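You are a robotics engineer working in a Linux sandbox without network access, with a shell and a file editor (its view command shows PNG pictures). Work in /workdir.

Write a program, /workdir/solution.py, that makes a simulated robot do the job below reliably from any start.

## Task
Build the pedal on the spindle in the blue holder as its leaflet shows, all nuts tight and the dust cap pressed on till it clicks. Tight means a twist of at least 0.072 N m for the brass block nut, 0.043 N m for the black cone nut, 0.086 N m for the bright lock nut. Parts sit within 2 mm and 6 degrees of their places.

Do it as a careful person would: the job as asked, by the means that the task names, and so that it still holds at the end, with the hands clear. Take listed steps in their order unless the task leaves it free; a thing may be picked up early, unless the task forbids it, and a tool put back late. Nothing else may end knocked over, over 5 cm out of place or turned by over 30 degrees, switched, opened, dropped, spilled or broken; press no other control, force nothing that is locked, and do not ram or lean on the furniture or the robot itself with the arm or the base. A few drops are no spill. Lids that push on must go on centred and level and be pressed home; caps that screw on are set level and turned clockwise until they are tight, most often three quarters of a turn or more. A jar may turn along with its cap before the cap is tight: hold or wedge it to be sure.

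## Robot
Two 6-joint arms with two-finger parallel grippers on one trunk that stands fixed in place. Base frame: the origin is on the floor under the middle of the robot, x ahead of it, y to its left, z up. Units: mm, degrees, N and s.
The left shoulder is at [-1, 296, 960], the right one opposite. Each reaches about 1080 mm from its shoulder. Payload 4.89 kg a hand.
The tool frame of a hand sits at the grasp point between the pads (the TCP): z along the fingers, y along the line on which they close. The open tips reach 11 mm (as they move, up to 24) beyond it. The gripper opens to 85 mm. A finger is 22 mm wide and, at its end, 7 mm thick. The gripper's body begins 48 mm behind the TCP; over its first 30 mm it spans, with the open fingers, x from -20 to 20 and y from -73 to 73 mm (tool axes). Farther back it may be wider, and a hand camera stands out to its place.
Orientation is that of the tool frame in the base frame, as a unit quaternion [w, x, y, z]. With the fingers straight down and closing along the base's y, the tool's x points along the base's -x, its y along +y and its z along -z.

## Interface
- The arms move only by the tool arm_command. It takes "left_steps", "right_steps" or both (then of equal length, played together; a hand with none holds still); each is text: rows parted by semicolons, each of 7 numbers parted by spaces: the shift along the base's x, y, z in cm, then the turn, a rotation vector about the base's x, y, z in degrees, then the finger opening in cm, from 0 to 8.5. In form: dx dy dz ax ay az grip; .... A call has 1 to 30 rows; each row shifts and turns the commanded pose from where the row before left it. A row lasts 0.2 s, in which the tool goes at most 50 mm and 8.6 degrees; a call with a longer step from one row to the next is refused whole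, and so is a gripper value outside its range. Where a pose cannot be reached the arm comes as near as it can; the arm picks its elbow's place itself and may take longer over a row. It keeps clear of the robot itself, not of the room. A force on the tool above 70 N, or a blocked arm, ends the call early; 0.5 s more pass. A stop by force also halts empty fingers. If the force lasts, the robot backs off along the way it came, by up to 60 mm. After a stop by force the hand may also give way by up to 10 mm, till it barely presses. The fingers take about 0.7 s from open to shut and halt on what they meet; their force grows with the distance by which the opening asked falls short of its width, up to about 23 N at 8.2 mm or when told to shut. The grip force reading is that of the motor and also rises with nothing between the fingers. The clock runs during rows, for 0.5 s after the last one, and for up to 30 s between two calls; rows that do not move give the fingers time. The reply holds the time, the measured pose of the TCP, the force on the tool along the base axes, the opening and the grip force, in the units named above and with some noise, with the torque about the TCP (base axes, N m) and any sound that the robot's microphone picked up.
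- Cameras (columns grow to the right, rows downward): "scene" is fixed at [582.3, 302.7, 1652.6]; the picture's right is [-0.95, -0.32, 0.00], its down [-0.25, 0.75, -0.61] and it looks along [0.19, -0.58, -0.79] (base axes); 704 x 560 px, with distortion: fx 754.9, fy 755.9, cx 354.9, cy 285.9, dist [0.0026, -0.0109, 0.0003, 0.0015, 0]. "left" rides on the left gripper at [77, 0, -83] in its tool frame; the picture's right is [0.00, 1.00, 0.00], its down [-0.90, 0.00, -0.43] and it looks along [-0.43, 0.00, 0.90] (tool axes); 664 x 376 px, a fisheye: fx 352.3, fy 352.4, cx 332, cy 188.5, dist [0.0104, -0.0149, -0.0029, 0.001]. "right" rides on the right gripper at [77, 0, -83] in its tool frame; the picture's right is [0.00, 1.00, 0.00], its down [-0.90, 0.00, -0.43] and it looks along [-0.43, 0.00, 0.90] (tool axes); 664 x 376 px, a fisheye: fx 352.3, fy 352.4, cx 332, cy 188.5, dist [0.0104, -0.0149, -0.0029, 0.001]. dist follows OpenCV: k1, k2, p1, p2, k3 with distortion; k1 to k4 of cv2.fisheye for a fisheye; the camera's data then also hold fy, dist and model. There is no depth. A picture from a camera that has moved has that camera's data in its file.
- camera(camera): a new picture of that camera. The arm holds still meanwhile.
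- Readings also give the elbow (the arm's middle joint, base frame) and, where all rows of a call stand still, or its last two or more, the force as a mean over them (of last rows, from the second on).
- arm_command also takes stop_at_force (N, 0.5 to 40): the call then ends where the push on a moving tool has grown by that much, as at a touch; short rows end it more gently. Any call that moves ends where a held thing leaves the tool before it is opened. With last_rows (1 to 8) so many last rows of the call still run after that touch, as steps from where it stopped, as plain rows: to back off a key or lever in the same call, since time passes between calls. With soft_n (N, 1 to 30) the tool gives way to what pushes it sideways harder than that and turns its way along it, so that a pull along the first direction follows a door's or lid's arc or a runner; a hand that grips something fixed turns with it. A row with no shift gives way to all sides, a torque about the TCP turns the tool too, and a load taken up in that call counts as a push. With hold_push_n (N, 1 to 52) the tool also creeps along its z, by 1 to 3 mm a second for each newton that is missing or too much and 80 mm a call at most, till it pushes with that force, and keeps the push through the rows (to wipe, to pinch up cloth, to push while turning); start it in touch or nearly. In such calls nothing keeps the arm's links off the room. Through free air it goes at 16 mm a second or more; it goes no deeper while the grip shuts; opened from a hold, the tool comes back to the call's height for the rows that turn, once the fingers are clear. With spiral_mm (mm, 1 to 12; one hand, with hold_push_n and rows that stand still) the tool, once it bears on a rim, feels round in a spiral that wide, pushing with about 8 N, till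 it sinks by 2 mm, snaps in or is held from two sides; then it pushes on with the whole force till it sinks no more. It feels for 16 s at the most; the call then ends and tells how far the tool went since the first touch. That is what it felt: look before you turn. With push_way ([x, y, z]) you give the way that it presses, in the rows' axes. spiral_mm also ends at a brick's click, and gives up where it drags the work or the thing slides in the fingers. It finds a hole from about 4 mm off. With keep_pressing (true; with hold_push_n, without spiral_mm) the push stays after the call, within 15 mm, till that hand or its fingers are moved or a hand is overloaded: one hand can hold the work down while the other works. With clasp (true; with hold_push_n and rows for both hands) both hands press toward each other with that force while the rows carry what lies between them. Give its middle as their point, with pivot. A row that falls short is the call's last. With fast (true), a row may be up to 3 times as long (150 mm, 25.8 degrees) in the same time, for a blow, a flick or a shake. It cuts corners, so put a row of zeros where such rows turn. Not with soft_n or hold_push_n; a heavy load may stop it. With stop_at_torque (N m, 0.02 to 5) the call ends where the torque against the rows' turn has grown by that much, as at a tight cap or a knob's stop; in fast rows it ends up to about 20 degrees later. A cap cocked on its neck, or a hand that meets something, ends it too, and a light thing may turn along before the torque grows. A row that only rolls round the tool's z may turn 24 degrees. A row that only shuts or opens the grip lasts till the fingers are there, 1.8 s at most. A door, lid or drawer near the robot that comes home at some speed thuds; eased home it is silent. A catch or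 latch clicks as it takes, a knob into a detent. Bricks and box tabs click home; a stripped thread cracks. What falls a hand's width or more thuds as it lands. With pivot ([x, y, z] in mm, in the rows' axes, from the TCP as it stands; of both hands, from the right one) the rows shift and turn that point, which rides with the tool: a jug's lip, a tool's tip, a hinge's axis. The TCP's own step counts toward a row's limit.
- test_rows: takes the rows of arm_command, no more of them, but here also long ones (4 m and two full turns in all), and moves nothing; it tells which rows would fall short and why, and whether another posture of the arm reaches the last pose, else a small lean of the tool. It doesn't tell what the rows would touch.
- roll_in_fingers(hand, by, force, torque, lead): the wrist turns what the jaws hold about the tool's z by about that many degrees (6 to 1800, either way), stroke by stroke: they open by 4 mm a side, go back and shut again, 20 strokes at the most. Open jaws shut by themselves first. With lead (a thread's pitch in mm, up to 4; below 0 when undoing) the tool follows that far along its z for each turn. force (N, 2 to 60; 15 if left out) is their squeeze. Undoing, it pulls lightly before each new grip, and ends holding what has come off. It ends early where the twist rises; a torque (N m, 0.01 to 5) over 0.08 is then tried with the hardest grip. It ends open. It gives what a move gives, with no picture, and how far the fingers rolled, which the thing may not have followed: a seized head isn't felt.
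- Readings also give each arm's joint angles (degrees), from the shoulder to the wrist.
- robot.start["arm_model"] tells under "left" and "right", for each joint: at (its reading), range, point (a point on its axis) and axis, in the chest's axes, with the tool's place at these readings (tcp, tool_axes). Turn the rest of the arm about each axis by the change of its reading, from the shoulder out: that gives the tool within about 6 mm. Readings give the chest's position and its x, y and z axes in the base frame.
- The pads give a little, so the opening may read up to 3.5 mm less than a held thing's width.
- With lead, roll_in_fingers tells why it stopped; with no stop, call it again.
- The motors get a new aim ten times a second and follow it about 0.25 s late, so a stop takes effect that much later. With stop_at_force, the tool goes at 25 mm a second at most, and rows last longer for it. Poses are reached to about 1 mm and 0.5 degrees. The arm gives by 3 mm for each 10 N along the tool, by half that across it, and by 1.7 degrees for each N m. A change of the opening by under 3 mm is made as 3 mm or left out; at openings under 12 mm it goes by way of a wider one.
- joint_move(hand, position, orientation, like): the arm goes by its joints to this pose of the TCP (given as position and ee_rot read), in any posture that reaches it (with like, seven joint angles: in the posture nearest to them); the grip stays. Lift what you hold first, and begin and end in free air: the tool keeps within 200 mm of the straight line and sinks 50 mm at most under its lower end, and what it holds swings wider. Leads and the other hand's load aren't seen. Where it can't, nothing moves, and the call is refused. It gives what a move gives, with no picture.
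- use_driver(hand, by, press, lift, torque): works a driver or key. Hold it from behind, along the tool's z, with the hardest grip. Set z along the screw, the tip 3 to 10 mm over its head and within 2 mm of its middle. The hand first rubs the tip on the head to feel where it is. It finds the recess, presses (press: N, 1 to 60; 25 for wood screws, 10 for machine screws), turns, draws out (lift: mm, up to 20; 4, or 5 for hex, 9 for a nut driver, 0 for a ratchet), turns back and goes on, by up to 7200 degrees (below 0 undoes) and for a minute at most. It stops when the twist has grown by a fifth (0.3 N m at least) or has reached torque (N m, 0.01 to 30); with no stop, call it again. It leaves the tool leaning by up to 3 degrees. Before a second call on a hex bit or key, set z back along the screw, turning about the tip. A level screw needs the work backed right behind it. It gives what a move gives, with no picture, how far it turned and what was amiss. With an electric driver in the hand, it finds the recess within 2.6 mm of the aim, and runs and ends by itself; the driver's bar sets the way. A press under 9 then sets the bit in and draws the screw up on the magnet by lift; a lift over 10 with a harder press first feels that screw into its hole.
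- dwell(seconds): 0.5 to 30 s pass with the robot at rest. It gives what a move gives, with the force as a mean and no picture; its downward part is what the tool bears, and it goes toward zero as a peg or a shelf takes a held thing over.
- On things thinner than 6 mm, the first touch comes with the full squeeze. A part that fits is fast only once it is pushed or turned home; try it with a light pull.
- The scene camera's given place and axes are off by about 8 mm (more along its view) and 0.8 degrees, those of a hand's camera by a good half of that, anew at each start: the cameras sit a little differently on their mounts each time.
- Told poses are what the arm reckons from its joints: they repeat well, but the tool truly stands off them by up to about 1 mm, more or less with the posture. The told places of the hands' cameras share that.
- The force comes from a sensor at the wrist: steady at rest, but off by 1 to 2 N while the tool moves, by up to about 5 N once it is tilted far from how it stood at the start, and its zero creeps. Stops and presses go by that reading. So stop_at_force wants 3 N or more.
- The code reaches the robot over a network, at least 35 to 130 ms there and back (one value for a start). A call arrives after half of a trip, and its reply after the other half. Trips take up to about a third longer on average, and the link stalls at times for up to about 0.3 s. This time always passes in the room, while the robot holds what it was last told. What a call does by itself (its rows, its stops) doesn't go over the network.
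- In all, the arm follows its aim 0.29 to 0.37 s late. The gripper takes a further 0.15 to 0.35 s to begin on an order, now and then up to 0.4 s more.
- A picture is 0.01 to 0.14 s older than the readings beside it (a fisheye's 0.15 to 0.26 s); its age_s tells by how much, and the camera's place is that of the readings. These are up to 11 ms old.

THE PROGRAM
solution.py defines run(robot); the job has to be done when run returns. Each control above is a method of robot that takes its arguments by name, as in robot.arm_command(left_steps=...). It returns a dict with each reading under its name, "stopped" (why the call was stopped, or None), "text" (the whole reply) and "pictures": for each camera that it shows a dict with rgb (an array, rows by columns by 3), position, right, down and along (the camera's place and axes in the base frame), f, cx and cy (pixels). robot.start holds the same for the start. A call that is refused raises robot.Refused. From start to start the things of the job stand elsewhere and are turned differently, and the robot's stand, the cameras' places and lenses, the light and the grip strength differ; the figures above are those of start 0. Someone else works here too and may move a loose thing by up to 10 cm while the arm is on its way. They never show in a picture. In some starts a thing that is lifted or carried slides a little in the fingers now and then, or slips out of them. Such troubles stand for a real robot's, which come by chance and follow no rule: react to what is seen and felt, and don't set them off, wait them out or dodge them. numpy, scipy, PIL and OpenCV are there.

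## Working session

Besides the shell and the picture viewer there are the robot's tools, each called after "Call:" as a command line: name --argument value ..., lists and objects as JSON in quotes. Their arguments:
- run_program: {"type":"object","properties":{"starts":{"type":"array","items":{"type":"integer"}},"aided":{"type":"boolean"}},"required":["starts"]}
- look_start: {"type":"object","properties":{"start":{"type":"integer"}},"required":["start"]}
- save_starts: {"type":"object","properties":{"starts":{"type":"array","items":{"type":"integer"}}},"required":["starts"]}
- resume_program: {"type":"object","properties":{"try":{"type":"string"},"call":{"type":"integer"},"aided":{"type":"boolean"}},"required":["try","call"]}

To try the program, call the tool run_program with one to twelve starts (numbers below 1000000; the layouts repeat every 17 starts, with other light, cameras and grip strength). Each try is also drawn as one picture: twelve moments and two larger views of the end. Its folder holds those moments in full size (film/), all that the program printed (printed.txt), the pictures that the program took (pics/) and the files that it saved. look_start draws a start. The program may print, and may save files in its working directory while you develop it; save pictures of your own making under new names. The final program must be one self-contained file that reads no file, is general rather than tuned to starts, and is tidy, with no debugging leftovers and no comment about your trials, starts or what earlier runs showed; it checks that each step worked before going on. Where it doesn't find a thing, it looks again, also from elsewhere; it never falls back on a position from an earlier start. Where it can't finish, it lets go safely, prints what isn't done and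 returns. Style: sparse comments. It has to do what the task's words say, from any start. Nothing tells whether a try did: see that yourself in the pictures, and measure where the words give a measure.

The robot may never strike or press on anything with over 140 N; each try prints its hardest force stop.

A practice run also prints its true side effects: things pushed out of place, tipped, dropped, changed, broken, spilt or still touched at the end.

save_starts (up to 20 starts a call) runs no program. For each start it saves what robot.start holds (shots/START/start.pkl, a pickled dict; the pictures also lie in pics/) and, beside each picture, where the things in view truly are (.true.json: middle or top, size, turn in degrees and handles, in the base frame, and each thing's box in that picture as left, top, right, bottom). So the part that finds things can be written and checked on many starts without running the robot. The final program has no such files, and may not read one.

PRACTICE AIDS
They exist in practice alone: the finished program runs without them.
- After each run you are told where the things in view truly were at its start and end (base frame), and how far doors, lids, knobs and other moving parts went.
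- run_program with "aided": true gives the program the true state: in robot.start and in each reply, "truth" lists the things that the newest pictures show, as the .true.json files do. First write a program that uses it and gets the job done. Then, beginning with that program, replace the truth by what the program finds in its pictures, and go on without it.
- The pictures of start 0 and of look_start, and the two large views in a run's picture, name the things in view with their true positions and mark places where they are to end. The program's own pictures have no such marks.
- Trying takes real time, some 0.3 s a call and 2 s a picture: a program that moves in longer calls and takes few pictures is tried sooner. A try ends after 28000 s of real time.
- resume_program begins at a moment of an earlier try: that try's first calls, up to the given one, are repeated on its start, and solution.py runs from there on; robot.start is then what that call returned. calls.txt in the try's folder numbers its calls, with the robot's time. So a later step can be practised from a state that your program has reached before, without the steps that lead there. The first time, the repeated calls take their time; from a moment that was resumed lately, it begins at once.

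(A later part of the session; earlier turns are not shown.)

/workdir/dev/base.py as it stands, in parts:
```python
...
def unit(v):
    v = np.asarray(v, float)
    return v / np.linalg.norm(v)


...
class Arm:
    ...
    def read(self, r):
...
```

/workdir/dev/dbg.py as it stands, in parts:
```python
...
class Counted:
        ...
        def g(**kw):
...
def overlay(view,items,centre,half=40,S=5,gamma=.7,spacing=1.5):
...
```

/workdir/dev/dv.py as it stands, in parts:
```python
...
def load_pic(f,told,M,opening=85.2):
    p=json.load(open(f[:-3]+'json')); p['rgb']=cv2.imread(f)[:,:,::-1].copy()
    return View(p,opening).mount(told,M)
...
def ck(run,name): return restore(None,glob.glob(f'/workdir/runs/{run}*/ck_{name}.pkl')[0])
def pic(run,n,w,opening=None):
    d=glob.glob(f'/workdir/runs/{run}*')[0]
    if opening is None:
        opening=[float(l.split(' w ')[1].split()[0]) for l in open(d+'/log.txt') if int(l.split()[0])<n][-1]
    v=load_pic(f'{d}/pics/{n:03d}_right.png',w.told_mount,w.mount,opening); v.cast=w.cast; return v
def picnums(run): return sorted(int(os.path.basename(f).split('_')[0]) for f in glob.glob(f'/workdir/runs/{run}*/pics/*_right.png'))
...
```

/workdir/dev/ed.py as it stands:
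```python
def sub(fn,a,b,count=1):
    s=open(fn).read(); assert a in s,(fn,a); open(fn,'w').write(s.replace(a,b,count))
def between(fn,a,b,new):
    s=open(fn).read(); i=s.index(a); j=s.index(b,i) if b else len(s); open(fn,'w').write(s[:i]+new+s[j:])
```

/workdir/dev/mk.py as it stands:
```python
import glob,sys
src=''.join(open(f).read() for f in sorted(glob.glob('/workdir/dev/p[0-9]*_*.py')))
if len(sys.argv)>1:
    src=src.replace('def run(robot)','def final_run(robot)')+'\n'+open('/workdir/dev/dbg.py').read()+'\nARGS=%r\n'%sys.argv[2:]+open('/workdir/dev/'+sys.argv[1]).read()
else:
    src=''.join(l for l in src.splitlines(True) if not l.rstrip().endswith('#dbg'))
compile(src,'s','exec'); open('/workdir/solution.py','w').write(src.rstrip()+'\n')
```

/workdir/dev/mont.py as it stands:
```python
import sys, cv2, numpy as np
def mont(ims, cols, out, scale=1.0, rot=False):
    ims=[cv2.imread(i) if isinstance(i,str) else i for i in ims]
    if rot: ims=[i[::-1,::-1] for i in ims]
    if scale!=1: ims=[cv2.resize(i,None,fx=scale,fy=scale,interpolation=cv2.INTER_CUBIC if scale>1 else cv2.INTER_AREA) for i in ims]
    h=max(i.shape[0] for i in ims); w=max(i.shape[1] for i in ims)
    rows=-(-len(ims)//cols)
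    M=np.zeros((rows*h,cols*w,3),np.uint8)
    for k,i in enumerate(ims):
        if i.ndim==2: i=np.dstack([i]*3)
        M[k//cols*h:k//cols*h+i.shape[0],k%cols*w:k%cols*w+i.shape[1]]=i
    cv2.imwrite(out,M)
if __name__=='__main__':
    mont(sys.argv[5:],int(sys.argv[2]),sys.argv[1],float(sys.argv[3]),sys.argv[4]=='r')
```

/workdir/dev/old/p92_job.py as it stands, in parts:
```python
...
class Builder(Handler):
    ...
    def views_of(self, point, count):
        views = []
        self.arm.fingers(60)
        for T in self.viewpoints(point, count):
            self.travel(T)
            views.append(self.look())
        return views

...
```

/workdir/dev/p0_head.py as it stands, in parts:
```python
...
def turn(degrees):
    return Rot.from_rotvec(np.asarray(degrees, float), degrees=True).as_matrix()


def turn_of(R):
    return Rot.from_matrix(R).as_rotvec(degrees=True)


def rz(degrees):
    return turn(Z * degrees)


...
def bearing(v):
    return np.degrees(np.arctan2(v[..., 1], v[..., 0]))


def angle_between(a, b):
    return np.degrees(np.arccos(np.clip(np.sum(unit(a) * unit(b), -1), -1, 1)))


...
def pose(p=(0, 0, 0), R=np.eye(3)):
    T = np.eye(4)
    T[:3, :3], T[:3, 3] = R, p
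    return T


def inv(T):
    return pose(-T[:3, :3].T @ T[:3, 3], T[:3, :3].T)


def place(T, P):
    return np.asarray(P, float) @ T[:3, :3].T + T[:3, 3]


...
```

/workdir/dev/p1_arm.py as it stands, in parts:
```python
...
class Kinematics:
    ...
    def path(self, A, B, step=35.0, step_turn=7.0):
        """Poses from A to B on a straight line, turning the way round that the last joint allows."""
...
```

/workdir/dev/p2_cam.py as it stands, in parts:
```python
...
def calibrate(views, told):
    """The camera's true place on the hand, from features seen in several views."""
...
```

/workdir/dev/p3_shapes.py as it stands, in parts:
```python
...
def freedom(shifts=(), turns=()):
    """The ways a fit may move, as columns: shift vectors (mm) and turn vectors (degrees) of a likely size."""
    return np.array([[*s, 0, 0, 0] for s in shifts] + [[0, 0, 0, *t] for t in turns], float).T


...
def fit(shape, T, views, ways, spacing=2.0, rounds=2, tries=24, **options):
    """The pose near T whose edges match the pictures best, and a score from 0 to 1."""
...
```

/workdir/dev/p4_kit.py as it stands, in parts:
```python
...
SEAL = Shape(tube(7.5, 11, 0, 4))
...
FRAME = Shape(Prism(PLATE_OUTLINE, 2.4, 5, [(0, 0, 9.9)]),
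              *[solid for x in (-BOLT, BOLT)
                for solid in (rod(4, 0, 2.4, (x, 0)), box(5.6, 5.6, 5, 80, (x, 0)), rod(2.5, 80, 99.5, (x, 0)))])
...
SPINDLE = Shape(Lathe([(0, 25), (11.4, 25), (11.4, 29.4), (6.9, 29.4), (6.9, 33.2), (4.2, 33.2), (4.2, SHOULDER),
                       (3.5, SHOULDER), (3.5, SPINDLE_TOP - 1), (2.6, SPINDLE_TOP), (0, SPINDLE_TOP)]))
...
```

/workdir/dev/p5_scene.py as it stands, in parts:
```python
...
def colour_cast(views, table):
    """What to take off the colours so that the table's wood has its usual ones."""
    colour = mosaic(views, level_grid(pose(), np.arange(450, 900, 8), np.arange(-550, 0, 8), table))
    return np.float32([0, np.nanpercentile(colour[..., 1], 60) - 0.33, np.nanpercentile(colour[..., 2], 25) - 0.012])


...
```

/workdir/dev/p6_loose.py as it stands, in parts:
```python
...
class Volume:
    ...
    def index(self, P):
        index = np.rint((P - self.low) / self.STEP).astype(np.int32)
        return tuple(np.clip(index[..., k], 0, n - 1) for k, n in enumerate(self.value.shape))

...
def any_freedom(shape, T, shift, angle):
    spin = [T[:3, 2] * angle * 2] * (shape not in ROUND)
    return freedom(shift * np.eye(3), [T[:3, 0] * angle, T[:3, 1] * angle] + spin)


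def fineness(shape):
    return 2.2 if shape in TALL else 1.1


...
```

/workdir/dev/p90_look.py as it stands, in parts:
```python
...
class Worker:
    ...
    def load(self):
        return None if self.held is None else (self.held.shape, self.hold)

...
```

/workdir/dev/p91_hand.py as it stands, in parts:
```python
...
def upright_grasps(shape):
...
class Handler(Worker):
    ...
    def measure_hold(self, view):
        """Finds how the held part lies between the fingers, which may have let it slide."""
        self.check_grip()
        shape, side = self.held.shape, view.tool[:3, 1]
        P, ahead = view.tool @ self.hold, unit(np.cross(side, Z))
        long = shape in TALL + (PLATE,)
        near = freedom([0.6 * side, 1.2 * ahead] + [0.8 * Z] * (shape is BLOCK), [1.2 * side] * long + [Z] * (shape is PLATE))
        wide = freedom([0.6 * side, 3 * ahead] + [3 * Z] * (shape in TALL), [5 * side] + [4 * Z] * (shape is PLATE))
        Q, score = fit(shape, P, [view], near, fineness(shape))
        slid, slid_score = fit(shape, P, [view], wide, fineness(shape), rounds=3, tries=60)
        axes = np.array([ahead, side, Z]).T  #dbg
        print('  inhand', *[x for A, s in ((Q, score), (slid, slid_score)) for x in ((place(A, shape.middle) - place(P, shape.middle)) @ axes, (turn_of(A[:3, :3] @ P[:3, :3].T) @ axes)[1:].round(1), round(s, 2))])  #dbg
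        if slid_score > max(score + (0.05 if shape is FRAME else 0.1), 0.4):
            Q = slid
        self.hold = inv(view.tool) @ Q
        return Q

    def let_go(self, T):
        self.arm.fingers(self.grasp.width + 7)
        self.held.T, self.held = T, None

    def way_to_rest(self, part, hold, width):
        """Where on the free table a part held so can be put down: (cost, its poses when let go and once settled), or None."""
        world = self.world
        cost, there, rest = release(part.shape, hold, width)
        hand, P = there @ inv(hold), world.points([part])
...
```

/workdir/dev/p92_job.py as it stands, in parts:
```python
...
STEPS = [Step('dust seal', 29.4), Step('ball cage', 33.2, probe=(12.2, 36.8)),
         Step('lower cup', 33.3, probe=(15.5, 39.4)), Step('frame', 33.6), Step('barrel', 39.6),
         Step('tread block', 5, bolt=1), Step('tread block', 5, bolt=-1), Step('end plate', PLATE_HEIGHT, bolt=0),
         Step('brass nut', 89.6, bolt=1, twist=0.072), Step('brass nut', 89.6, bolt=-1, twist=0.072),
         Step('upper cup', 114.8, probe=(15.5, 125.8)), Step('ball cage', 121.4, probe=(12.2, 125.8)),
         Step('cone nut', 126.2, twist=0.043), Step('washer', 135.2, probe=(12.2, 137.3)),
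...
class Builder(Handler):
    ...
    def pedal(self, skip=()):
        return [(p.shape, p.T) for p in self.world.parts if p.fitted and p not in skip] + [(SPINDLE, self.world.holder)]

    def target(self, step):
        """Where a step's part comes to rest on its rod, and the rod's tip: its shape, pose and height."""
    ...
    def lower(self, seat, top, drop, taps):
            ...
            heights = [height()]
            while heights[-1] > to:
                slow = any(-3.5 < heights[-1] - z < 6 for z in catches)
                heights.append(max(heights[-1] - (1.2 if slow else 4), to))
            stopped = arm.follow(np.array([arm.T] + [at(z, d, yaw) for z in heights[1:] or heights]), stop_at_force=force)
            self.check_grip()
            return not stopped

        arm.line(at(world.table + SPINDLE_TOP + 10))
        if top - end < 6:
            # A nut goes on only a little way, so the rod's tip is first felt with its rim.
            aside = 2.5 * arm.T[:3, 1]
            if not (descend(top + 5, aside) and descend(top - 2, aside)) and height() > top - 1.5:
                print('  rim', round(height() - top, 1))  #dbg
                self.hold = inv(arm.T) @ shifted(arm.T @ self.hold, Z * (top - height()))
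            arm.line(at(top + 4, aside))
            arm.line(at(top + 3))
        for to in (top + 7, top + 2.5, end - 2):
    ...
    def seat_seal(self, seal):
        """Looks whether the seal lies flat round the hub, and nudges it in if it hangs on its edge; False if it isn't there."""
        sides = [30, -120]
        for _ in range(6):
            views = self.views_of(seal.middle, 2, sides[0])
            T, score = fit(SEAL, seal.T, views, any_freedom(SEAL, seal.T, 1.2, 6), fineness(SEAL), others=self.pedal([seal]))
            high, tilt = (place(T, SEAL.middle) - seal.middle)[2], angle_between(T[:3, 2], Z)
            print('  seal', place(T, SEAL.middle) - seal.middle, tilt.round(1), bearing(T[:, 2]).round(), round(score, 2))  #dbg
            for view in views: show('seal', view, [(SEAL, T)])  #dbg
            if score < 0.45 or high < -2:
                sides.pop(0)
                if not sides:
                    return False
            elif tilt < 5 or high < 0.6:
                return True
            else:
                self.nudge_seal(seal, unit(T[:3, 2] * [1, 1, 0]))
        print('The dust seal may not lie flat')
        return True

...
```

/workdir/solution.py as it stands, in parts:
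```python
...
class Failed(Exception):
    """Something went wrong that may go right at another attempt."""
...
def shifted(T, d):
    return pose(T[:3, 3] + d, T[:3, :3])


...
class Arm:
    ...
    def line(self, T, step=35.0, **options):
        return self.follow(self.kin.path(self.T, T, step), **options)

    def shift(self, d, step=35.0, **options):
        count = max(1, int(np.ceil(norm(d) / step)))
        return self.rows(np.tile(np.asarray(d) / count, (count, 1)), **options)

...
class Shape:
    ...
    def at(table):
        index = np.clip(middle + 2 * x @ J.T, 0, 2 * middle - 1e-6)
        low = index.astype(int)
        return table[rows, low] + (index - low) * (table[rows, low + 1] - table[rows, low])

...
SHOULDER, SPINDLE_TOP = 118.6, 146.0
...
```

Call:
resume_program --try "054_start52" --call 77 --aided true

```text
start 52: the program ran to its end; ended at 865 s after 406 calls; force stops 0; side effects: none; picture: runs/062_start52/film.png
truly, at the start (base frame, mm): dust seal middle [460.0, -609.0, 759.0], turned -95.0 degrees; ball cage middle [466.0, -544.0, 759.0], turned -95.0 degrees; ball cage middle [595.0, -490.0, 759.0], turned -95.0 degrees; pedal cup middle [523.0, -614.0, 762.0], turned -95.0 degrees; pedal cup middle [528.0, -549.0, 758.0], turned -95.0 degrees; pedal cage frame middle [744.0, -386.0, 790.0], turned -127.0 degrees; chrome barrel middle [635.0, -255.0, 792.0], turned -98.0 degrees; tread block middle [835.0, -397.0, 781.0], turned -145.0 degrees; tread block middle [729.0, -364.0, 754.0], turned -37.0 degrees; outer end plate middle [718.0, -169.0, 759.0], turned -98.0 degrees; spindle washer middle [585.0, -619.0, 758.0], turned -95.0 degrees; brass block nut middle [598.0, -121.0, 761.0], turned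 -98.0 degrees; brass block nut middle [590.0, -181.0, 761.0], turned -98.0 degrees; black cone nut middle [590.0, -554.0, 761.0], turned -95.0 degrees; bright lock nut middle [651.0, -614.0, 760.0], turned -95.0 degrees; black dust cap middle [678.0, -140.0, 761.0], turned 67.0 degrees
truly, at the end (base frame, mm): dust seal middle [676.0, -365.0, 774.0], turned -93.0 degrees; ball cage middle [466.0, -544.0, 759.0], turned -95.0 degrees; ball cage middle [595.0, -490.0, 759.0], turned -95.0 degrees; pedal cup middle [523.0, -614.0, 762.0], turned -95.0 degrees; pedal cup middle [528.0, -549.0, 758.0], turned -95.0 degrees; pedal cage frame middle [744.0, -386.0, 790.0], turned -127.0 degrees; chrome barrel middle [635.0, -255.0, 792.0], turned -98.0 degrees; tread block middle [835.0, -397.0, 781.0], turned -145.0 degrees; tread block middle [729.0, -364.0, 754.0], turned -37.0 degrees; outer end plate middle [718.0, -169.0, 759.0], turned -98.0 degrees; spindle washer middle [585.0, -619.0, 758.0], turned -95.0 degrees; brass block nut middle [598.0, -121.0, 761.0], turned -98.0 degrees; brass block nut middle [590.0, -181.0, 761.0], turned -98.0 degrees; black cone nut middle [590.0, -554.0, 761.0], turned -95.0 degrees; bright lock nut middle [651.0, -614.0, 760.0], turned -95.0 degrees; black dust cap middle [678.0, -140.0, 761.0], turned 67.0 degrees
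False [ 4.6   3.31 -0.16] [-0.4 -0.8 -0.9]
  seal [-0.16  0.28  0.32] 0.1 157.0 0.67
  -> True [([676.0, -364.0, 772.0], 0)]
== cycle 7
  down [ 0.94 -0.81] -41 33.2 True 20.8
  seal [-0.12  0.16 -0.09] 0.5 -123.0 0.68
  -> True [([675.0, -365.0, 772.0], 0)]
== cycle 8
  down [1.27 1.88] 56 33.5 True 20.8
  seal [-0.23  0.36  0.04] 0.4 -127.0 0.7
  -> True [([675.0, -365.0, 772.0], 0)]
== cycle 9
  down [-1.4   0.71] 153 33.2 True 20.8
  seal [-1.19  1.03  2.57] 12.8 135.0 0.72
  nudge 0 -35 -135 False [ 4.67 -4.3  -0.56] [-0.6  0.3 -0.5]
  seal [ 0.28 -0.31  0.  ] 0.5 -115.0 0.67
  -> True [([675.0, -365.0, 772.0], 0)]
== cycle 10
  down [-0.77 -2.11] -110 33.7 True 21.2
  seal [-0.72 -0.31  2.4 ] 10.4 -122.0 0.72
  nudge 0 -35 148 True [ 3.31  4.31 -0.46] [-0.3 -1.6 -1.3]
  seal [0.09 0.35 0.19] 0.3 168.0 0.67
  -> True [([676.0, -364.0, 772.0], 0)]
== cycle 11
  down [ 2.09 -0.48] -13 33.5 True 20.8
  seal [ 0.43 -0.48  1.38] 2.4 -82.0 0.54
  -> True [([676.0, -365.0, 774.0], 13)]
.........................................................................................................................................................................................................................................................................................................................................................................................................................................................................................................................................................................................................................................................................................................................................................................................................................................................................................................................................................................................................................................................................................................................................................................................................................................................................................................................................................................................................................................................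...................................................................................................
```

```bash
cd /workdir; cut -c1-120 runs/062_start52/printed.txt | head -60; ls runs/062_start52/pics | sort -n | grep right.png | wc -l;  ls runs/062_start52/pics | sort -n | grep right.png | tr '\n' ' '; sed -n 60,90p dev/dv.py
```

```text
  seal [-0.38  0.31 -3.14] 2.5 179.0 0.62
  seal [ 0.47 -0.68 -4.01] 1.6 85.0 0.54
absent -> False
  choose dust seal 312 (0.8, 22, 'pitch', -35, 'on pad', array([-7.5,  0. , -2.4]), 85, 32, array([0., 0., 1.]))
  pre dust seal [ 0.06 -0.97  0.  ] 0.57
  width 20.8 22 [-0.07  0.58 -0.39] [-0.23 -0.65 -0.14]
  inhand [-0.07  0.28 -0.  ] [0. 0.] 0.7 [-0.07  0.28 -0.  ] [ 0. -0.] 0.7
  rod 28 [-0.17 -0.17] 0.87
  lower 32.0 end 32.4 [ 0.15 -0.01] [-0.3 -0.5  0. ]
  seal [-0.05  0.17  0.29] 0.6 140.0 0.68
== cycle 0
  down [2.18 0.  ] 0 33.8 True 20.8
  seal [ 0.28  0.34 -2.35] 10.7 177.0 0.4
  seal [ 1.91 -0.62  1.46] 10.0 33.0 0.57
  nudge 0 -35 123 False [-6.04 -3.18 -0.06] [ 1.1  0.1 -1.1]
  seal [-0.19 -0.8  -0.25] 1.0 102.0 0.68
  -> True [([675.0, -365.0, 772.0], 0)]
== cycle 1
  down [-0.23  1.89] 97 33.0 False 20.8
  seal [-0.77  2.39  2.73] 14.8 100.0 0.7
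  nudge 0 -35 -170 False [ 1.29 -5.92  0.24] [-0.6  1.7 -0.1]
  seal [-0.03 -0.32  0.03] 0.8 -128.0 0.68
  -> True [([675.0, -365.0, 772.0], 0)]
== cycle 2
  down [-1.38 -0.35] -166 33.5 True 21.2
  seal [-1.05 -0.02  2.38] 10.4 -170.0 0.72
  nudge 0 -35 100 False [5.82 1.86 0.54] [-0.8 -0.7 -0.5]
  seal [-0.12  0.09  0.35] 0.4 -156.0 0.69
  -> True [([675.0, -365.0, 772.0], 0)]
== cycle 3
  down [ 0.48 -1.26] -69 32.8 True 21.2
  seal [-0.33 -0.06  0.14] 0.1 164.0 0.7
  -> True [([675.0, -365.0, 772.0], 0)]
== cycle 4
  down [1.86 0.99] 28 33.3 True 21.2
  seal [1.99 0.73 2.56] 14.4 20.0 0.66
  nudge 0 -35 110 False [-6.48 -1.7   0.64] [ 0.4 -0.2 -1. ]
  seal [-0.89 -0.04  0.19] 0.4 -79.0 0.74
  -> True [([675.0, -365.0, 772.0], 0)]
== cycle 5
  down [-1.45  2.07] 125 33.7 True 20.8
  seal [-0.91  0.7   2.1 ] 10.2 121.0 0.73
  nudge 0 -35 -149 True [ 3.25 -4.81 -0.06] [-0.1  0.7 -0.7]
  seal [-0.34 -0.42  0.16] 0.2 -161.0 0.67
  -> True [([675.0, -365.0, 772.0], 0)]
== cycle 6
  down [-1.55 -1.4 ] -138 33.4 True 21.2
  seal [-1.12 -0.69  2.36] 12.3 -145.0 0.7
  nudge 0 -35 125 False [ 4.6   3.31 -0.16] [-0.4 -0.8 -0.9]
  seal [-0.16  0.28  0.32] 0.1 157.0 0.67
  -> True [([676.0, -364.0, 772.0], 0)]
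== cycle 7
  down [ 0.94 -0.81] -41 33.2 True 20.8
  seal [-0.12  0.16 -0.09] 0.5 -123.0 0.68
  -> True [([675.0, -365.0, 772.0], 0)]
== cycle 8
  down [1.27 1.88] 56 33.5 True 20.8
  seal [-0.23  0.36  0.04] 0.4 -127.0 0.7
  -> True [([675.0, -365.0, 772.0], 0)]
== cycle 9
50
098_right.png 101_right.png 105_right.png 108_right.png 115_right.png 128_right.png 141_right.png 144_right.png 162_right.png 165_right.png 168_right.png 172_right.png 188_right.png 191_right.png 210_right.png 213_right.png 229_right.png 232_right.png 250_right.png 253_right.png 266_right.png 269_right.png 287_right.png 290_right.png 307_right.png 310_right.png 324_right.png 327_right.png 344_right.png 347_right.png 361_right.png 364_right.png 381_right.png 385_right.png 398_right.png 402_right.png 418_right.png 422_right.png 438_right.png 442_right.png 458_right.png 461_right.png 475_right.png 478_right.png 495_right.png 498_right.png 512_right.png 515_right.png 531_right.png 535_right.png     M=np.hstack([np.pad(i,((0,h-i.shape[0]),(0,4),(0,0))) for i in ims])
    if out: cv2.imwrite(out,M)
    return M
GOOD=(0,1,2,4,5,7,8,9,10,11,14,15,16)
def known_of(s):
    site,B=pickle.load(open(f'/workdir/dev/cache/site{s}.pkl','rb'))
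    K=[(HOLDER,site@pose(R=rz(90)))]
    for (st,parts),T in zip(BOARDS,B): K+=[(BOARD,T),(st,T)]+[(sh,T@at) for _,sh,at in parts]
    return site,K
def ck(run,name): return restore(None,glob.glob(f'/workdir/runs/{run}*/ck_{name}.pkl')[0])
def pic(run,n,w,opening=None):
    d=glob.glob(f'/workdir/runs/{run}*')[0]
    if opening is None:
        opening=[float(l.split(' w ')[1].split()[0]) for l in open(d+'/log.txt') if int(l.split()[0])<n][-1]
    v=load_pic(f'{d}/pics/{n:03d}_right.png',w.told_mount,w.mount,opening); v.cast=w.cast; return v
def picnums(run): return sorted(int(os.path.basename(f).split('_')[0]) for f in glob.glob(f'/workdir/runs/{run}*/pics/*_right.png'))
def cams(run):
    d=glob.glob(f'/workdir/runs/{run}*')[0]
    calls=[int(l.split()[0]) for l in open(d+'/calls.txt') if l.split()[-1]=='camera']
    return dict(zip(calls,picnums(run)[1:]))
def cpic(run,call,w):
    d=glob.glob(f'/workdir/runs/{run}*')[0]
    opening=[float(l.split(' w ')[1].split()[0]) for l in open(d+'/log.txt') if int(l.split()[0])<call][-1]
    return pic(run,cams(run)[call],w,opening)
def history(run,w,point,lo=0,hi=9999,size=22,out='/workdir/pics/m.png',most=40,cols=8,items=()):
    ims=[]
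    for c in cams(run):
        if lo<=c<=hi:
            v=cpic(run,c,w)
            if sample(v.free,v.px(point))>.9:
                half=size*350/norm(v.eye-point); im=overlay(v,list(items),point,half,75/half,gamma=.85)
```

```bash
cd /workdir/dev; cat > t_seal.py <<'EOF'
from dv import *
w=ck('054_start52','prep'); w.__class__=Builder
nums=picnums('062_start52'); nums=nums[:4]+nums[6:]
seat=w.target(STEPS[0])[0]; mid=place(seat,SEAL.middle); others=[(SPINDLE,w.world.holder)]
H=[seat]+[pose(mid+1.3*rz(a)@X+2.2*Z,turn(12*rz(a)@Y))@pose(-SEAL.middle) for a in range(0,360,60)]
for a,b in zip(nums[::2],nums[1::2]):
    V=[pic('062_start52',n,w,60) for n in (a,b)]; t=time.process_time()
    F=[fit(SEAL,T,V,any_freedom(SEAL,T,.8,4),1.1,others=others) for T in H]
    T,s=max(F,key=lambda f:f[1])
    print(a,place(T,SEAL.middle)-mid,angle_between(T[:3,2],Z).round(1),bearing(T[:,2]).round(),round(s,2),[(int(angle_between(T[:3,2],Z)),round(s,2)) for T,s in F],round(time.process_time()-t,1))
EOF
python t_seal.py
```

```text
98 [-0.39  0.3  -3.14] 2.4 -179.0 0.62 [(2, 0.62), (21, 0.35), (9, 0.44), (13, 0.46), (0, 0.4), (0, 0.4), (22, 0.32)] 0.2
105 [ 0.46 -0.73 -3.74] 1.8 -3.0 0.52 [(1, 0.52), (1, 0.4), (1, 0.37), (15, 0.38), (9, 0.24), (14, 0.33), (9, 0.43)] 0.2
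141 [-0.23  0.01  0.3 ] 0.6 138.0 0.69 [(0, 0.66), (0, 0.69), (13, 0.53), (0, 0.68), (0, 0.68), (0, 0.68), (0, 0.68)] 0.2
162 [ 1.97 -0.4   2.64] 14.9 -17.0 0.66 [(10, 0.41), (14, 0.65), (4, 0.49), (19, 0.4), (12, 0.34), (14, 0.65), (14, 0.66)] 0.2
168 [ 2.15 -0.72  2.56] 14.7 -19.0 0.61 [(6, 0.38), (14, 0.61), (10, 0.56), (15, 0.4), (13, 0.36), (10, 0.39), (15, 0.6)] 0.2
188 [-0.19 -0.78 -0.23] 1.0 98.0 0.69 [(0, 0.69), (1, 0.66), (1, 0.66), (1, 0.65), (1, 0.65), (1, 0.66), (13, 0.51)] 0.2
210 [-0.76  2.39  2.71] 14.7 100.0 0.69 [(14, 0.69), (5, 0.49), (14, 0.69), (14, 0.69), (14, 0.69), (11, 0.35), (13, 0.34)] 0.2
229 [-0.03 -0.33  0.04] 0.9 -131.0 0.69 [(0, 0.69), (13, 0.57), (13, 0.55), (0, 0.68), (0, 0.68), (0, 0.68), (0, 0.68)] 0.2
250 [-1.04 -0.02  2.38] 10.3 -171.0 0.73 [(10, 0.72), (4, 0.6), (4, 0.58), (10, 0.72), (10, 0.72), (10, 0.73), (10, 0.73)] 0.2
266 [-0.14  0.09  0.36] 0.4 -164.0 0.69 [(0, 0.67), (0, 0.69), (0, 0.69), (0, 0.69), (0, 0.69), (0, 0.68), (0, 0.68)] 0.2
287 [-0.33 -0.05  0.15] 0.1 164.0 0.71 [(0, 0.7), (0, 0.7), (13, 0.53), (0, 0.71), (0, 0.7), (0, 0.7), (0, 0.7)] 0.2
307 [1.98 0.73 2.55] 14.2 20.0 0.66 [(4, 0.52), (14, 0.66), (14, 0.66), (6, 0.52), (17, 0.39), (16, 0.39), (14, 0.66)] 0.2
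324 [-0.89 -0.04  0.19] 0.3 -80.0 0.74 [(0, 0.73), (0, 0.73), (13, 0.53), (0, 0.73), (0, 0.74), (0, 0.74), (14, 0.52)] 0.1
344 [-0.91  0.69  2.1 ] 10.2 121.0 0.74 [(10, 0.73), (9, 0.73), (10, 0.73), (10, 0.73), (10, 0.74), (11, 0.47), (6, 0.51)] 0.1
361 [-0.35 -0.42  0.17] 0.3 -148.0 0.68 [(0, 0.67), (0, 0.68), (13, 0.54), (0, 0.67), (0, 0.67), (0, 0.68), (0, 0.68)] 0.1
381 [-1.11 -0.7   2.29] 11.6 -145.0 0.71 [(12, 0.7), (7, 0.56), (1, 0.5), (11, 0.71), (12, 0.71), (12, 0.7), (12, 0.7)] 0.1
398 [-0.16  0.28  0.33] 0.0 118.0 0.67 [(0, 0.66), (0, 0.67), (0, 0.67), (0, 0.67), (0, 0.67), (0, 0.67), (0, 0.67)] 0.1
418 [-0.14  0.16 -0.11] 0.4 -106.0 0.69 [(0, 0.69), (0, 0.69), (13, 0.53), (12, 0.53), (0, 0.68), (0, 0.68), (13, 0.55)] 0.1
438 [-0.23  0.36  0.04] 0.4 -131.0 0.7 [(0, 0.68), (0, 0.69), (0, 0.7), (0, 0.7), (0, 0.69), (0, 0.7), (13, 0.53)] 0.1
458 [-1.21  1.03  2.56] 12.7 134.0 0.73 [(12, 0.72), (10, 0.55), (12, 0.73), (12, 0.73), (12, 0.72), (11, 0.7), (2, 0.48)] 0.1
475 [ 0.27 -0.32  0.  ] 0.6 -112.0 0.68 [(0, 0.68), (0, 0.67), (12, 0.55), (12, 0.52), (0, 0.67), (0, 0.67), (0, 0.67)] 0.1
495 [-0.72 -0.3   2.4 ] 10.5 -122.0 0.73 [(10, 0.73), (8, 0.54), (6, 0.53), (9, 0.71), (10, 0.73), (10, 0.72), (10, 0.72)] 0.1
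512 [0.1  0.35 0.19] 0.3 161.0 0.68 [(0, 0.66), (0, 0.67), (0, 0.68), (0, 0.67), (0, 0.67), (0, 0.67), (0, 0.68)] 0.1
531 [ 0.78 -0.6   2.6 ] 12.5 -32.0 0.69 [(2, 0.54), (12, 0.68), (12, 0.69), (20, 0.43), (2, 0.54), (2, 0.55), (12, 0.69)] 0.1
```

```bash
cd /workdir/dev; ls ../runs/055_start73/pics | sort -n | grep right.png | sed -n 36,100p | tr '\n' ' '; cd ../runs/055_start73/pics; python ../../../dev/mont.py /workdir/pics/m.png 4 0.6 1 393_right.png 494_right.png 501_right.png 548_right.png 594_right.png 601_right.png 648_right.png 695_right.png
```

```text
208_right.png 219_right.png 239_right.png 242_right.png 245_right.png 249_right.png 265_right.png 268_right.png 271_right.png 274_right.png 277_right.png 280_right.png 283_right.png 287_right.png 290_right.png 293_right.png 296_right.png 299_right.png 302_right.png 305_right.png 308_right.png 312_right.png 315_right.png 318_right.png 321_right.png 324_right.png 327_right.png 331_right.png 334_right.png 337_right.png 342_right.png 345_right.png 348_right.png 352_right.png 363_right.png 372_right.png 375_right.png 378_right.png 382_right.png 393_right.png 494_right.png 501_right.png 548_right.png 594_right.png 601_right.png 648_right.png 695_right.png 702_right.png 714_right.png 717_right.png 720_right.png 723_right.png 728_right.png 731_right.png 735_right.png 738_right.png 741_right.png 744_right.png 747_right.png 750_right.png 754_right.png 757_right.png 760_right.png 763_right.png 766_right.png 
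```

View /workdir/pics/m.png

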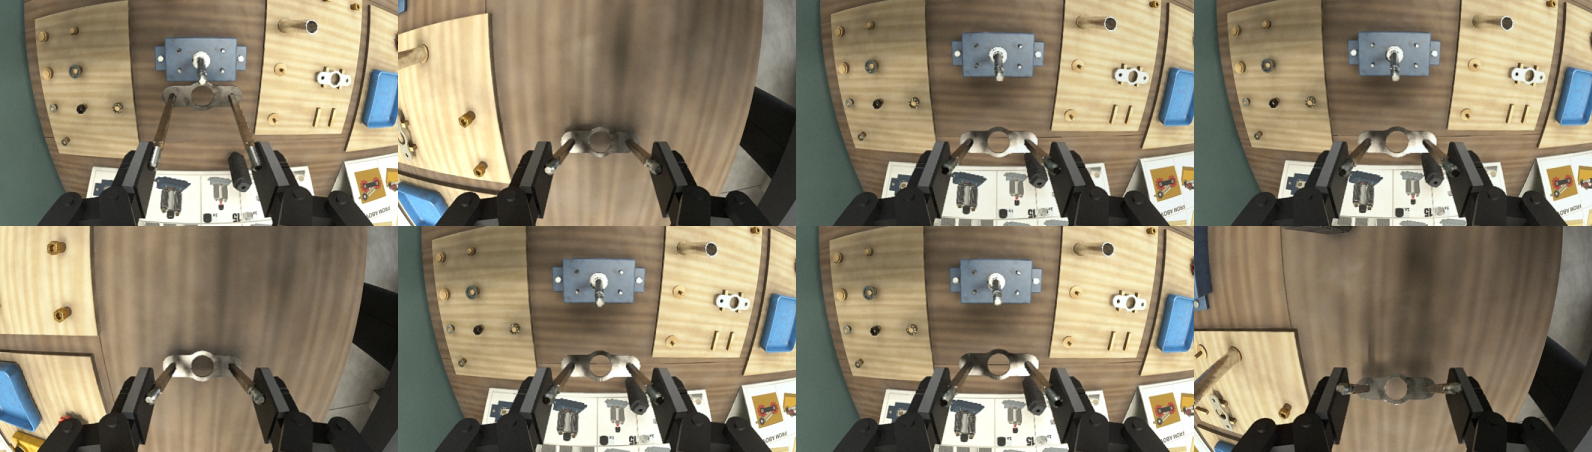

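```bash
cd /workdir/dev; cat > /tmp/e3.py <<'EOF'
from ed import *
f='p92_job.py'
sub(f, '''        sides = [30, -120]
        for _ in range(6):
            views = self.views_of(seal.middle, 2, sides[0])
            T, score = fit(SEAL, seal.T, views, any_freedom(SEAL, seal.T, 1.2, 6), fineness(SEAL), others=self.pedal([seal]))
''', '''        sides = [30, -120]
        hanging = [pose(seal.middle + rz(a) @ [1.3, 0, 2.2], turn(12 * rz(a) @ Y)) @ pose(-SEAL.middle) for a in range(0, 360, 60)]
        for _ in range(6):
            views = self.views_of(seal.middle, 2, sides[0])
            fits = [fit(SEAL, T, views, any_freedom(SEAL, T, 0.8, 4), fineness(SEAL), others=self.pedal([seal])) for T in [seal.T] + hanging]
            T, score = max(fits, key=lambda found: found[1])
''')
sub(f, "if score < 0.45 or high < -2:", "if score < 0.4 or high < -2:")
EOF
PYTHONPATH=. python /tmp/e3.py
cat > t_sw.py <<'EOF'
from dv import *
run='055_start73'; d=glob.glob(f'/workdir/runs/{run}*')[0]
fn='cache/m73.pkl'
nums=picnums(run)
if not os.path.exists(fn):
    w=ck('054_start56','prep'); told=w.told_mount
    V=[load_pic(f'{d}/pics/{n:03d}_right.png',told,told) for n in nums[1:25]]
    cast=colour_cast(V[:3],740)
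    for v in V: v.cast=cast
    pickle.dump((told,calibrate(V,told),cast),open(fn,'wb'))
told,M,cast=pickle.load(open(fn,'rb'))
def P(n):
    v=load_pic(f'{d}/pics/{n:03d}_right.png',told,M,57); v.cast=cast; return v
v=P(393); print(angle_between(v.tool[:3,2],-Z))
G=[g for g in upright_grasps(FRAME) if abs(g.pitch+angle_between(v.tool[:3,2],-Z))<3]
F=[fit(FRAME,v.tool@inv(g.G),[v],freedom([.6*v.tool[:3,1],3*v.tool[:3,0],3*Z],[3*v.tool[:3,1]]),2.2) for g in G]
T,s=max(F,key=lambda f:f[1]); hold=inv(v.tool)@T; print([round(f[1],2) for f in F],hold)
ims=[]
for n in (393,494,501,548,594,601,648,695):
    v=P(n); side=v.tool[:3,1]; ahead=unit(np.cross(side,Z)); t=time.process_time()
    wide=freedom([0.6*side,3*ahead,3*Z],[5*side])
    Q,s0=fit(FRAME,v.tool@hold,[v],wide,2.2,rounds=3,tries=60)
    H=[v.tool@pose(R=turn(Y*a))@hold@pose(-dz*Z) for a in range(-60,61,10) for dz in (-10,0,10,20,30)]
    F=[fit(FRAME,T,[v],wide,3.5,rounds=1,tries=12) for T in H]
    T,s=max(F,key=lambda f:f[1]); T,s=fit(FRAME,T,[v],wide/2,2.2)
    h=inv(v.tool)@T
    print(n,round(s0,2),round(s,2),np.sort([f[1] for f in F])[::-1][:12],turn_of(h[:3,:3]@hold[:3,:3].T),inv(h)[:3,3],round(time.process_time()-t,1))
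    ims.append(overlay(v,[(FRAME,T)],place(T,FRAME.middle),110,1.7))
cv2.imwrite('/workdir/pics/m.png',np.vstack([np.hstack(ims[:4]),np.hstack(ims[4:])]))
EOF
python t_sw.py; cd ..; grep -h -A12 -E "choose (frame|tread|barrel|dust cap|end plate)" runs/0{43,54}*/printed.txt | awk '/choose/{n=$2" "$3} /inhand/{print n, $NF}' | sort | awk '{k=$1; a[k]=a[k]" "$NF} END{for (k in a) print k, a[k]}'
```

```text
3.027173830669892
end  0.63 0.64 0.66 0.67 0.67 0.67 0.67 0.67 0.69 0.69 0.7 0.7 0.71 0.71 0.72 0.72 0.72 0.72 0.72
barrel  0.52 0.53 0.53 0.56 0.57 0.58 0.6 0.6 0.6 0.62 0.62 0.63 0.63 0.63 0.64 0.64 0.65 0.66 0.66
frame  0.47 0.48 0.59 0.6 0.47 0.6 0.61 0.62 0.56 0.62 0.64 0.38 0.41 0.47 0.47 0.48 0.51 0.52 0.52 0.52 0.53 0.54 0.55 0.55 0.56 0.57 0.58 0.59 0.52 0.58
dust  0.48 0.56 0.57 0.57 0.57 0.58 0.58 0.58 0.59 0.59 0.6 0.6 0.6 0.61 0.61 0.62 0.63 0.63 0.65 0.68 0.71 0.7 0.71 0.71 0.72 0.72 0.72 0.72 0.73 0.73 0.74 0.74 0.74 0.75 0.75
tread  0.45 0.45 0.47 0.51 0.52 0.53 0.54 0.54 0.54 0.55 0.55 0.55 0.55 0.56 0.56 0.56 0.56 0.56 0.56 0.56 0.57 0.57 0.57 0.57 0.57 0.57 0.57 0.58 0.58 0.58 0.58 0.59 0.59 0.59 0.59 0.59 0.6 0.6 0.6 0.6 0.61 0.61 0.62 0.62 0.63 0.64 0.65 0.65 0.66 0.66 0.67 0.69 0.7 0.7 0.7 0.71 0.71 0.71 0.71 0.71 0.74 0.74 0.75
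brass  0.45 0.48 0.48 0.48 0.48 0.49 0.49 0.53 0.54 0.56 0.56 0.57 0.58 0.59 0.61 0.61 0.63 0.63 0.64Traceback (most recent call last):
  File "/workdir/dev/t_sw.py", line 17, in <module>
    T,s=max(F,key=lambda f:f[1]); hold=inv(v.tool)@T; print([round(f[1],2) for f in F],hold)
        ~~~^^^^^^^^^^^^^^^^^^^^^
ValueError: max() iterable argument is empty
```

View /workdir/pics/m.png

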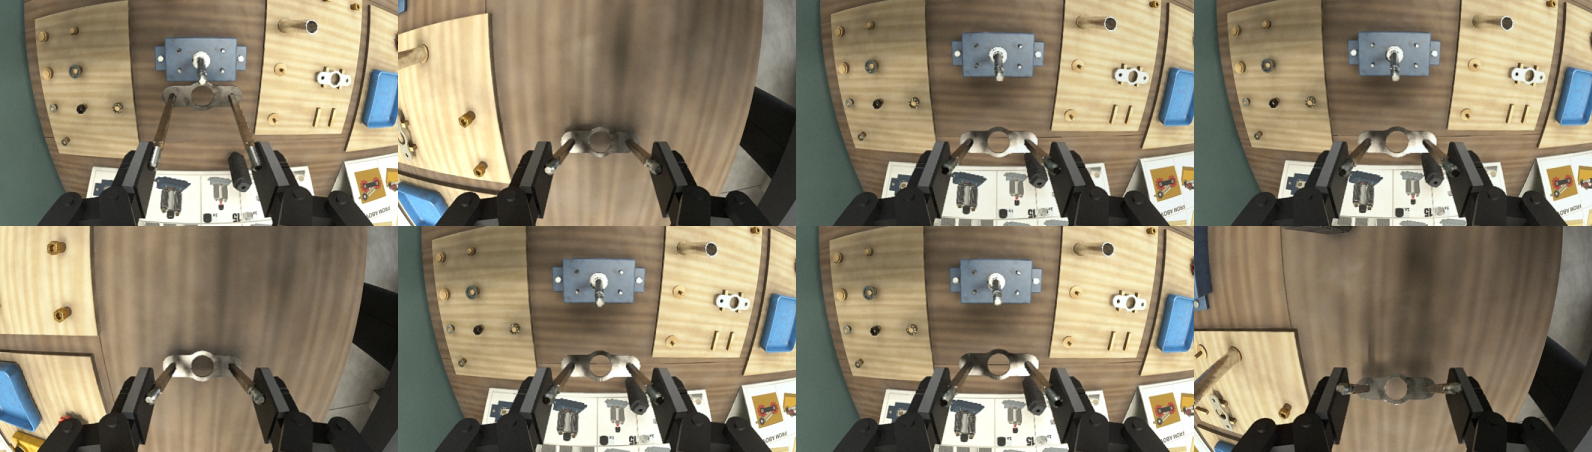

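```bash
cd /workdir/dev; python - <<'EOF'
s=open('t_sw.py').read()
i=s.index('G=[g for'); j=s.index('ims=[]')
s=s[:i]+"hold=inv(upright_grasps(FRAME)[0].G); print(inv(hold)[:3,3])\n"+s[j:]
open('t_sw.py','w').write(s)
EOF
python t_sw.py
```

```text
3.027173830669892
[ 0.    0.   80.23]
393 0.5 0.49 [0.49 0.49 0.49 0.41 0.39 0.33 0.29 0.28 0.27 0.26 0.26 0.26] [0.   0.07 0.  ] [  0.44   5.89 101.64] 1.6
494 0.14 0.51 [0.51 0.5  0.46 0.44 0.37 0.29 0.26 0.25 0.22 0.22 0.22 0.22] [ -0.   -24.89  -0.  ] [ 0.38  4.99 96.23] 1.6
501 0.17 0.57 [0.57 0.56 0.54 0.41 0.33 0.31 0.3  0.29 0.26 0.26 0.26 0.25] [ -0.  -25.1   0. ] [ 0.74  5.52 94.79] 1.6
548 0.13 0.54 [0.54 0.54 0.52 0.4  0.31 0.3  0.28 0.28 0.27 0.26 0.26 0.26] [ -0.   -24.46  -0.  ] [ 0.97  4.91 93.33] 1.6
594 0.12 0.57 [0.55 0.55 0.54 0.48 0.42 0.26 0.26 0.24 0.24 0.22 0.2  0.2 ] [ -0.   -23.17   0.  ] [ 0.67  4.49 92.79] 1.6
601 0.12 0.57 [0.56 0.56 0.56 0.5  0.44 0.31 0.29 0.29 0.27 0.23 0.23 0.22] [  0.  -23.1  -0. ] [ 0.74  4.61 92.93] 1.6
648 0.11 0.6 [0.59 0.59 0.57 0.55 0.54 0.49 0.3  0.29 0.25 0.24 0.23 0.23] [ -0.   -21.61   0.  ] [ 0.71  4.06 90.88] 1.6
695 0.08 0.58 [0.57 0.53 0.34 0.33 0.32 0.26 0.25 0.25 0.24 0.23 0.13 0.12] [ -0.   -38.58   0.  ] [ 0.3   7.92 89.26] 1.6
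```

View /workdir/pics/m.png

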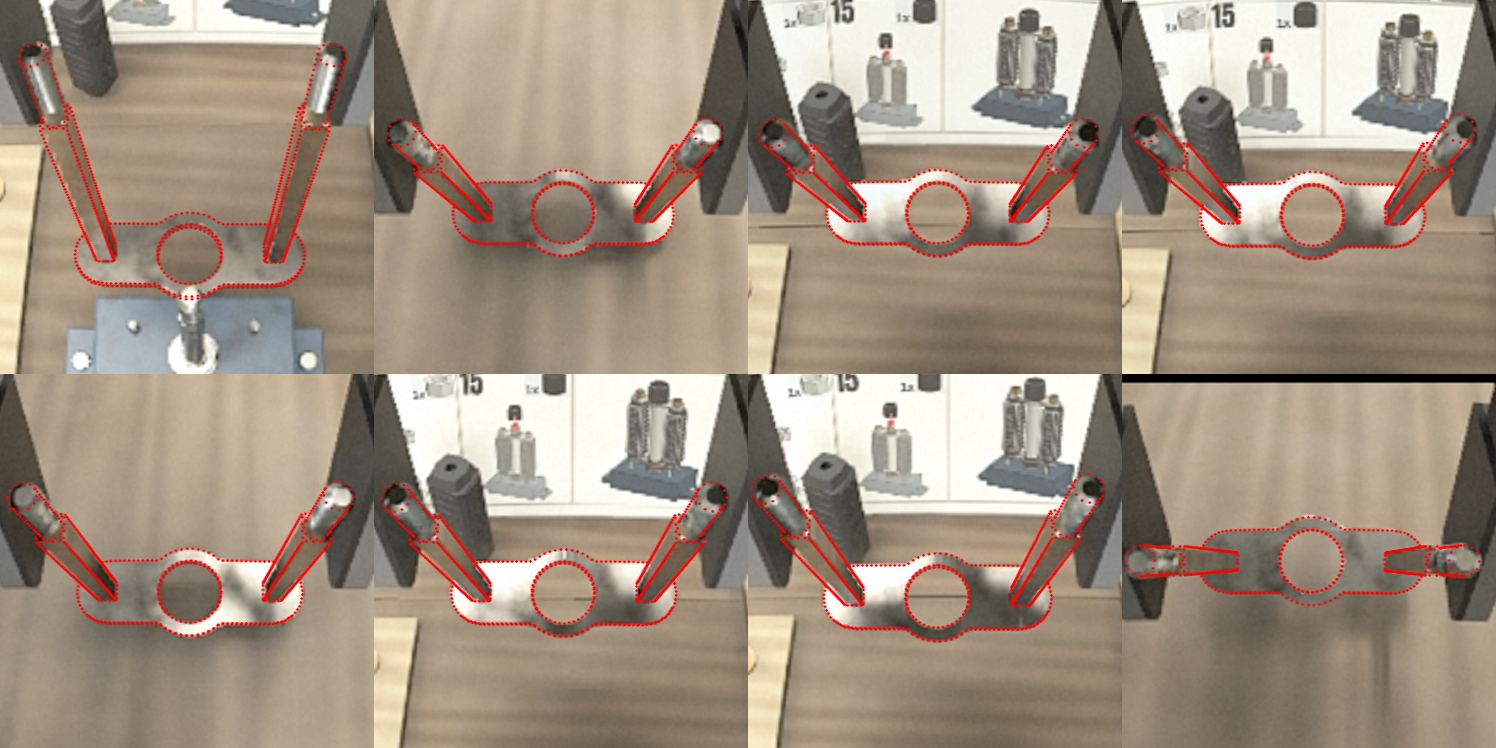

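```bash
cd /workdir/dev; cat > /tmp/e4.py <<'EOF'
from ed import *
sub('p91_hand.py', '''            Q = slid
        self.hold = inv(view.tool) @ Q
''', '''            Q = slid
        elif long and score < 0.3:
            guesses = [view.tool @ pose(R=turn(a * Y)) @ inv(view.tool) @ shifted(P, -d * Z)
                       for a in range(-60, 61, 10) for d in range(-10, 31, 10)]
            swung, _ = max((fit(shape, T, [view], wide, 3.5, rounds=1, tries=12) for T in guesses), key=lambda found: found[1])
            swung, score = fit(shape, swung, [view], wide / 2, fineness(shape))
            print('  swung', (place(swung, shape.middle) - place(P, shape.middle)) @ axes, turn_of(swung[:3, :3] @ P[:3, :3].T) @ axes, round(score, 2))  #dbg
            if score > 0.42:
                self.hold = inv(view.tool) @ swung
                raise Failed('the %s has shifted in the fingers' % self.held.name)
        self.hold = inv(view.tool) @ Q
''')
sub('p92_job.py', '''        arm.line(at(world.table + SPINDLE_TOP + 10))
        if top - end < 6:''', '''        clear = world.table + SPINDLE_TOP + 10
        if height() < clear - 4:
            arm.shift(Z * (clear - height()), step=10)
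        arm.line(at(clear))
        if top - end < 6:''')
EOF
PYTHONPATH=. python /tmp/e4.py; python mk.py; python -m pyflakes ../solution.py 2>&1 | head; mkdir -p old/v11; cp p*_*.py old/v11/
```

```text
python3.13: No module named pyflakes
```

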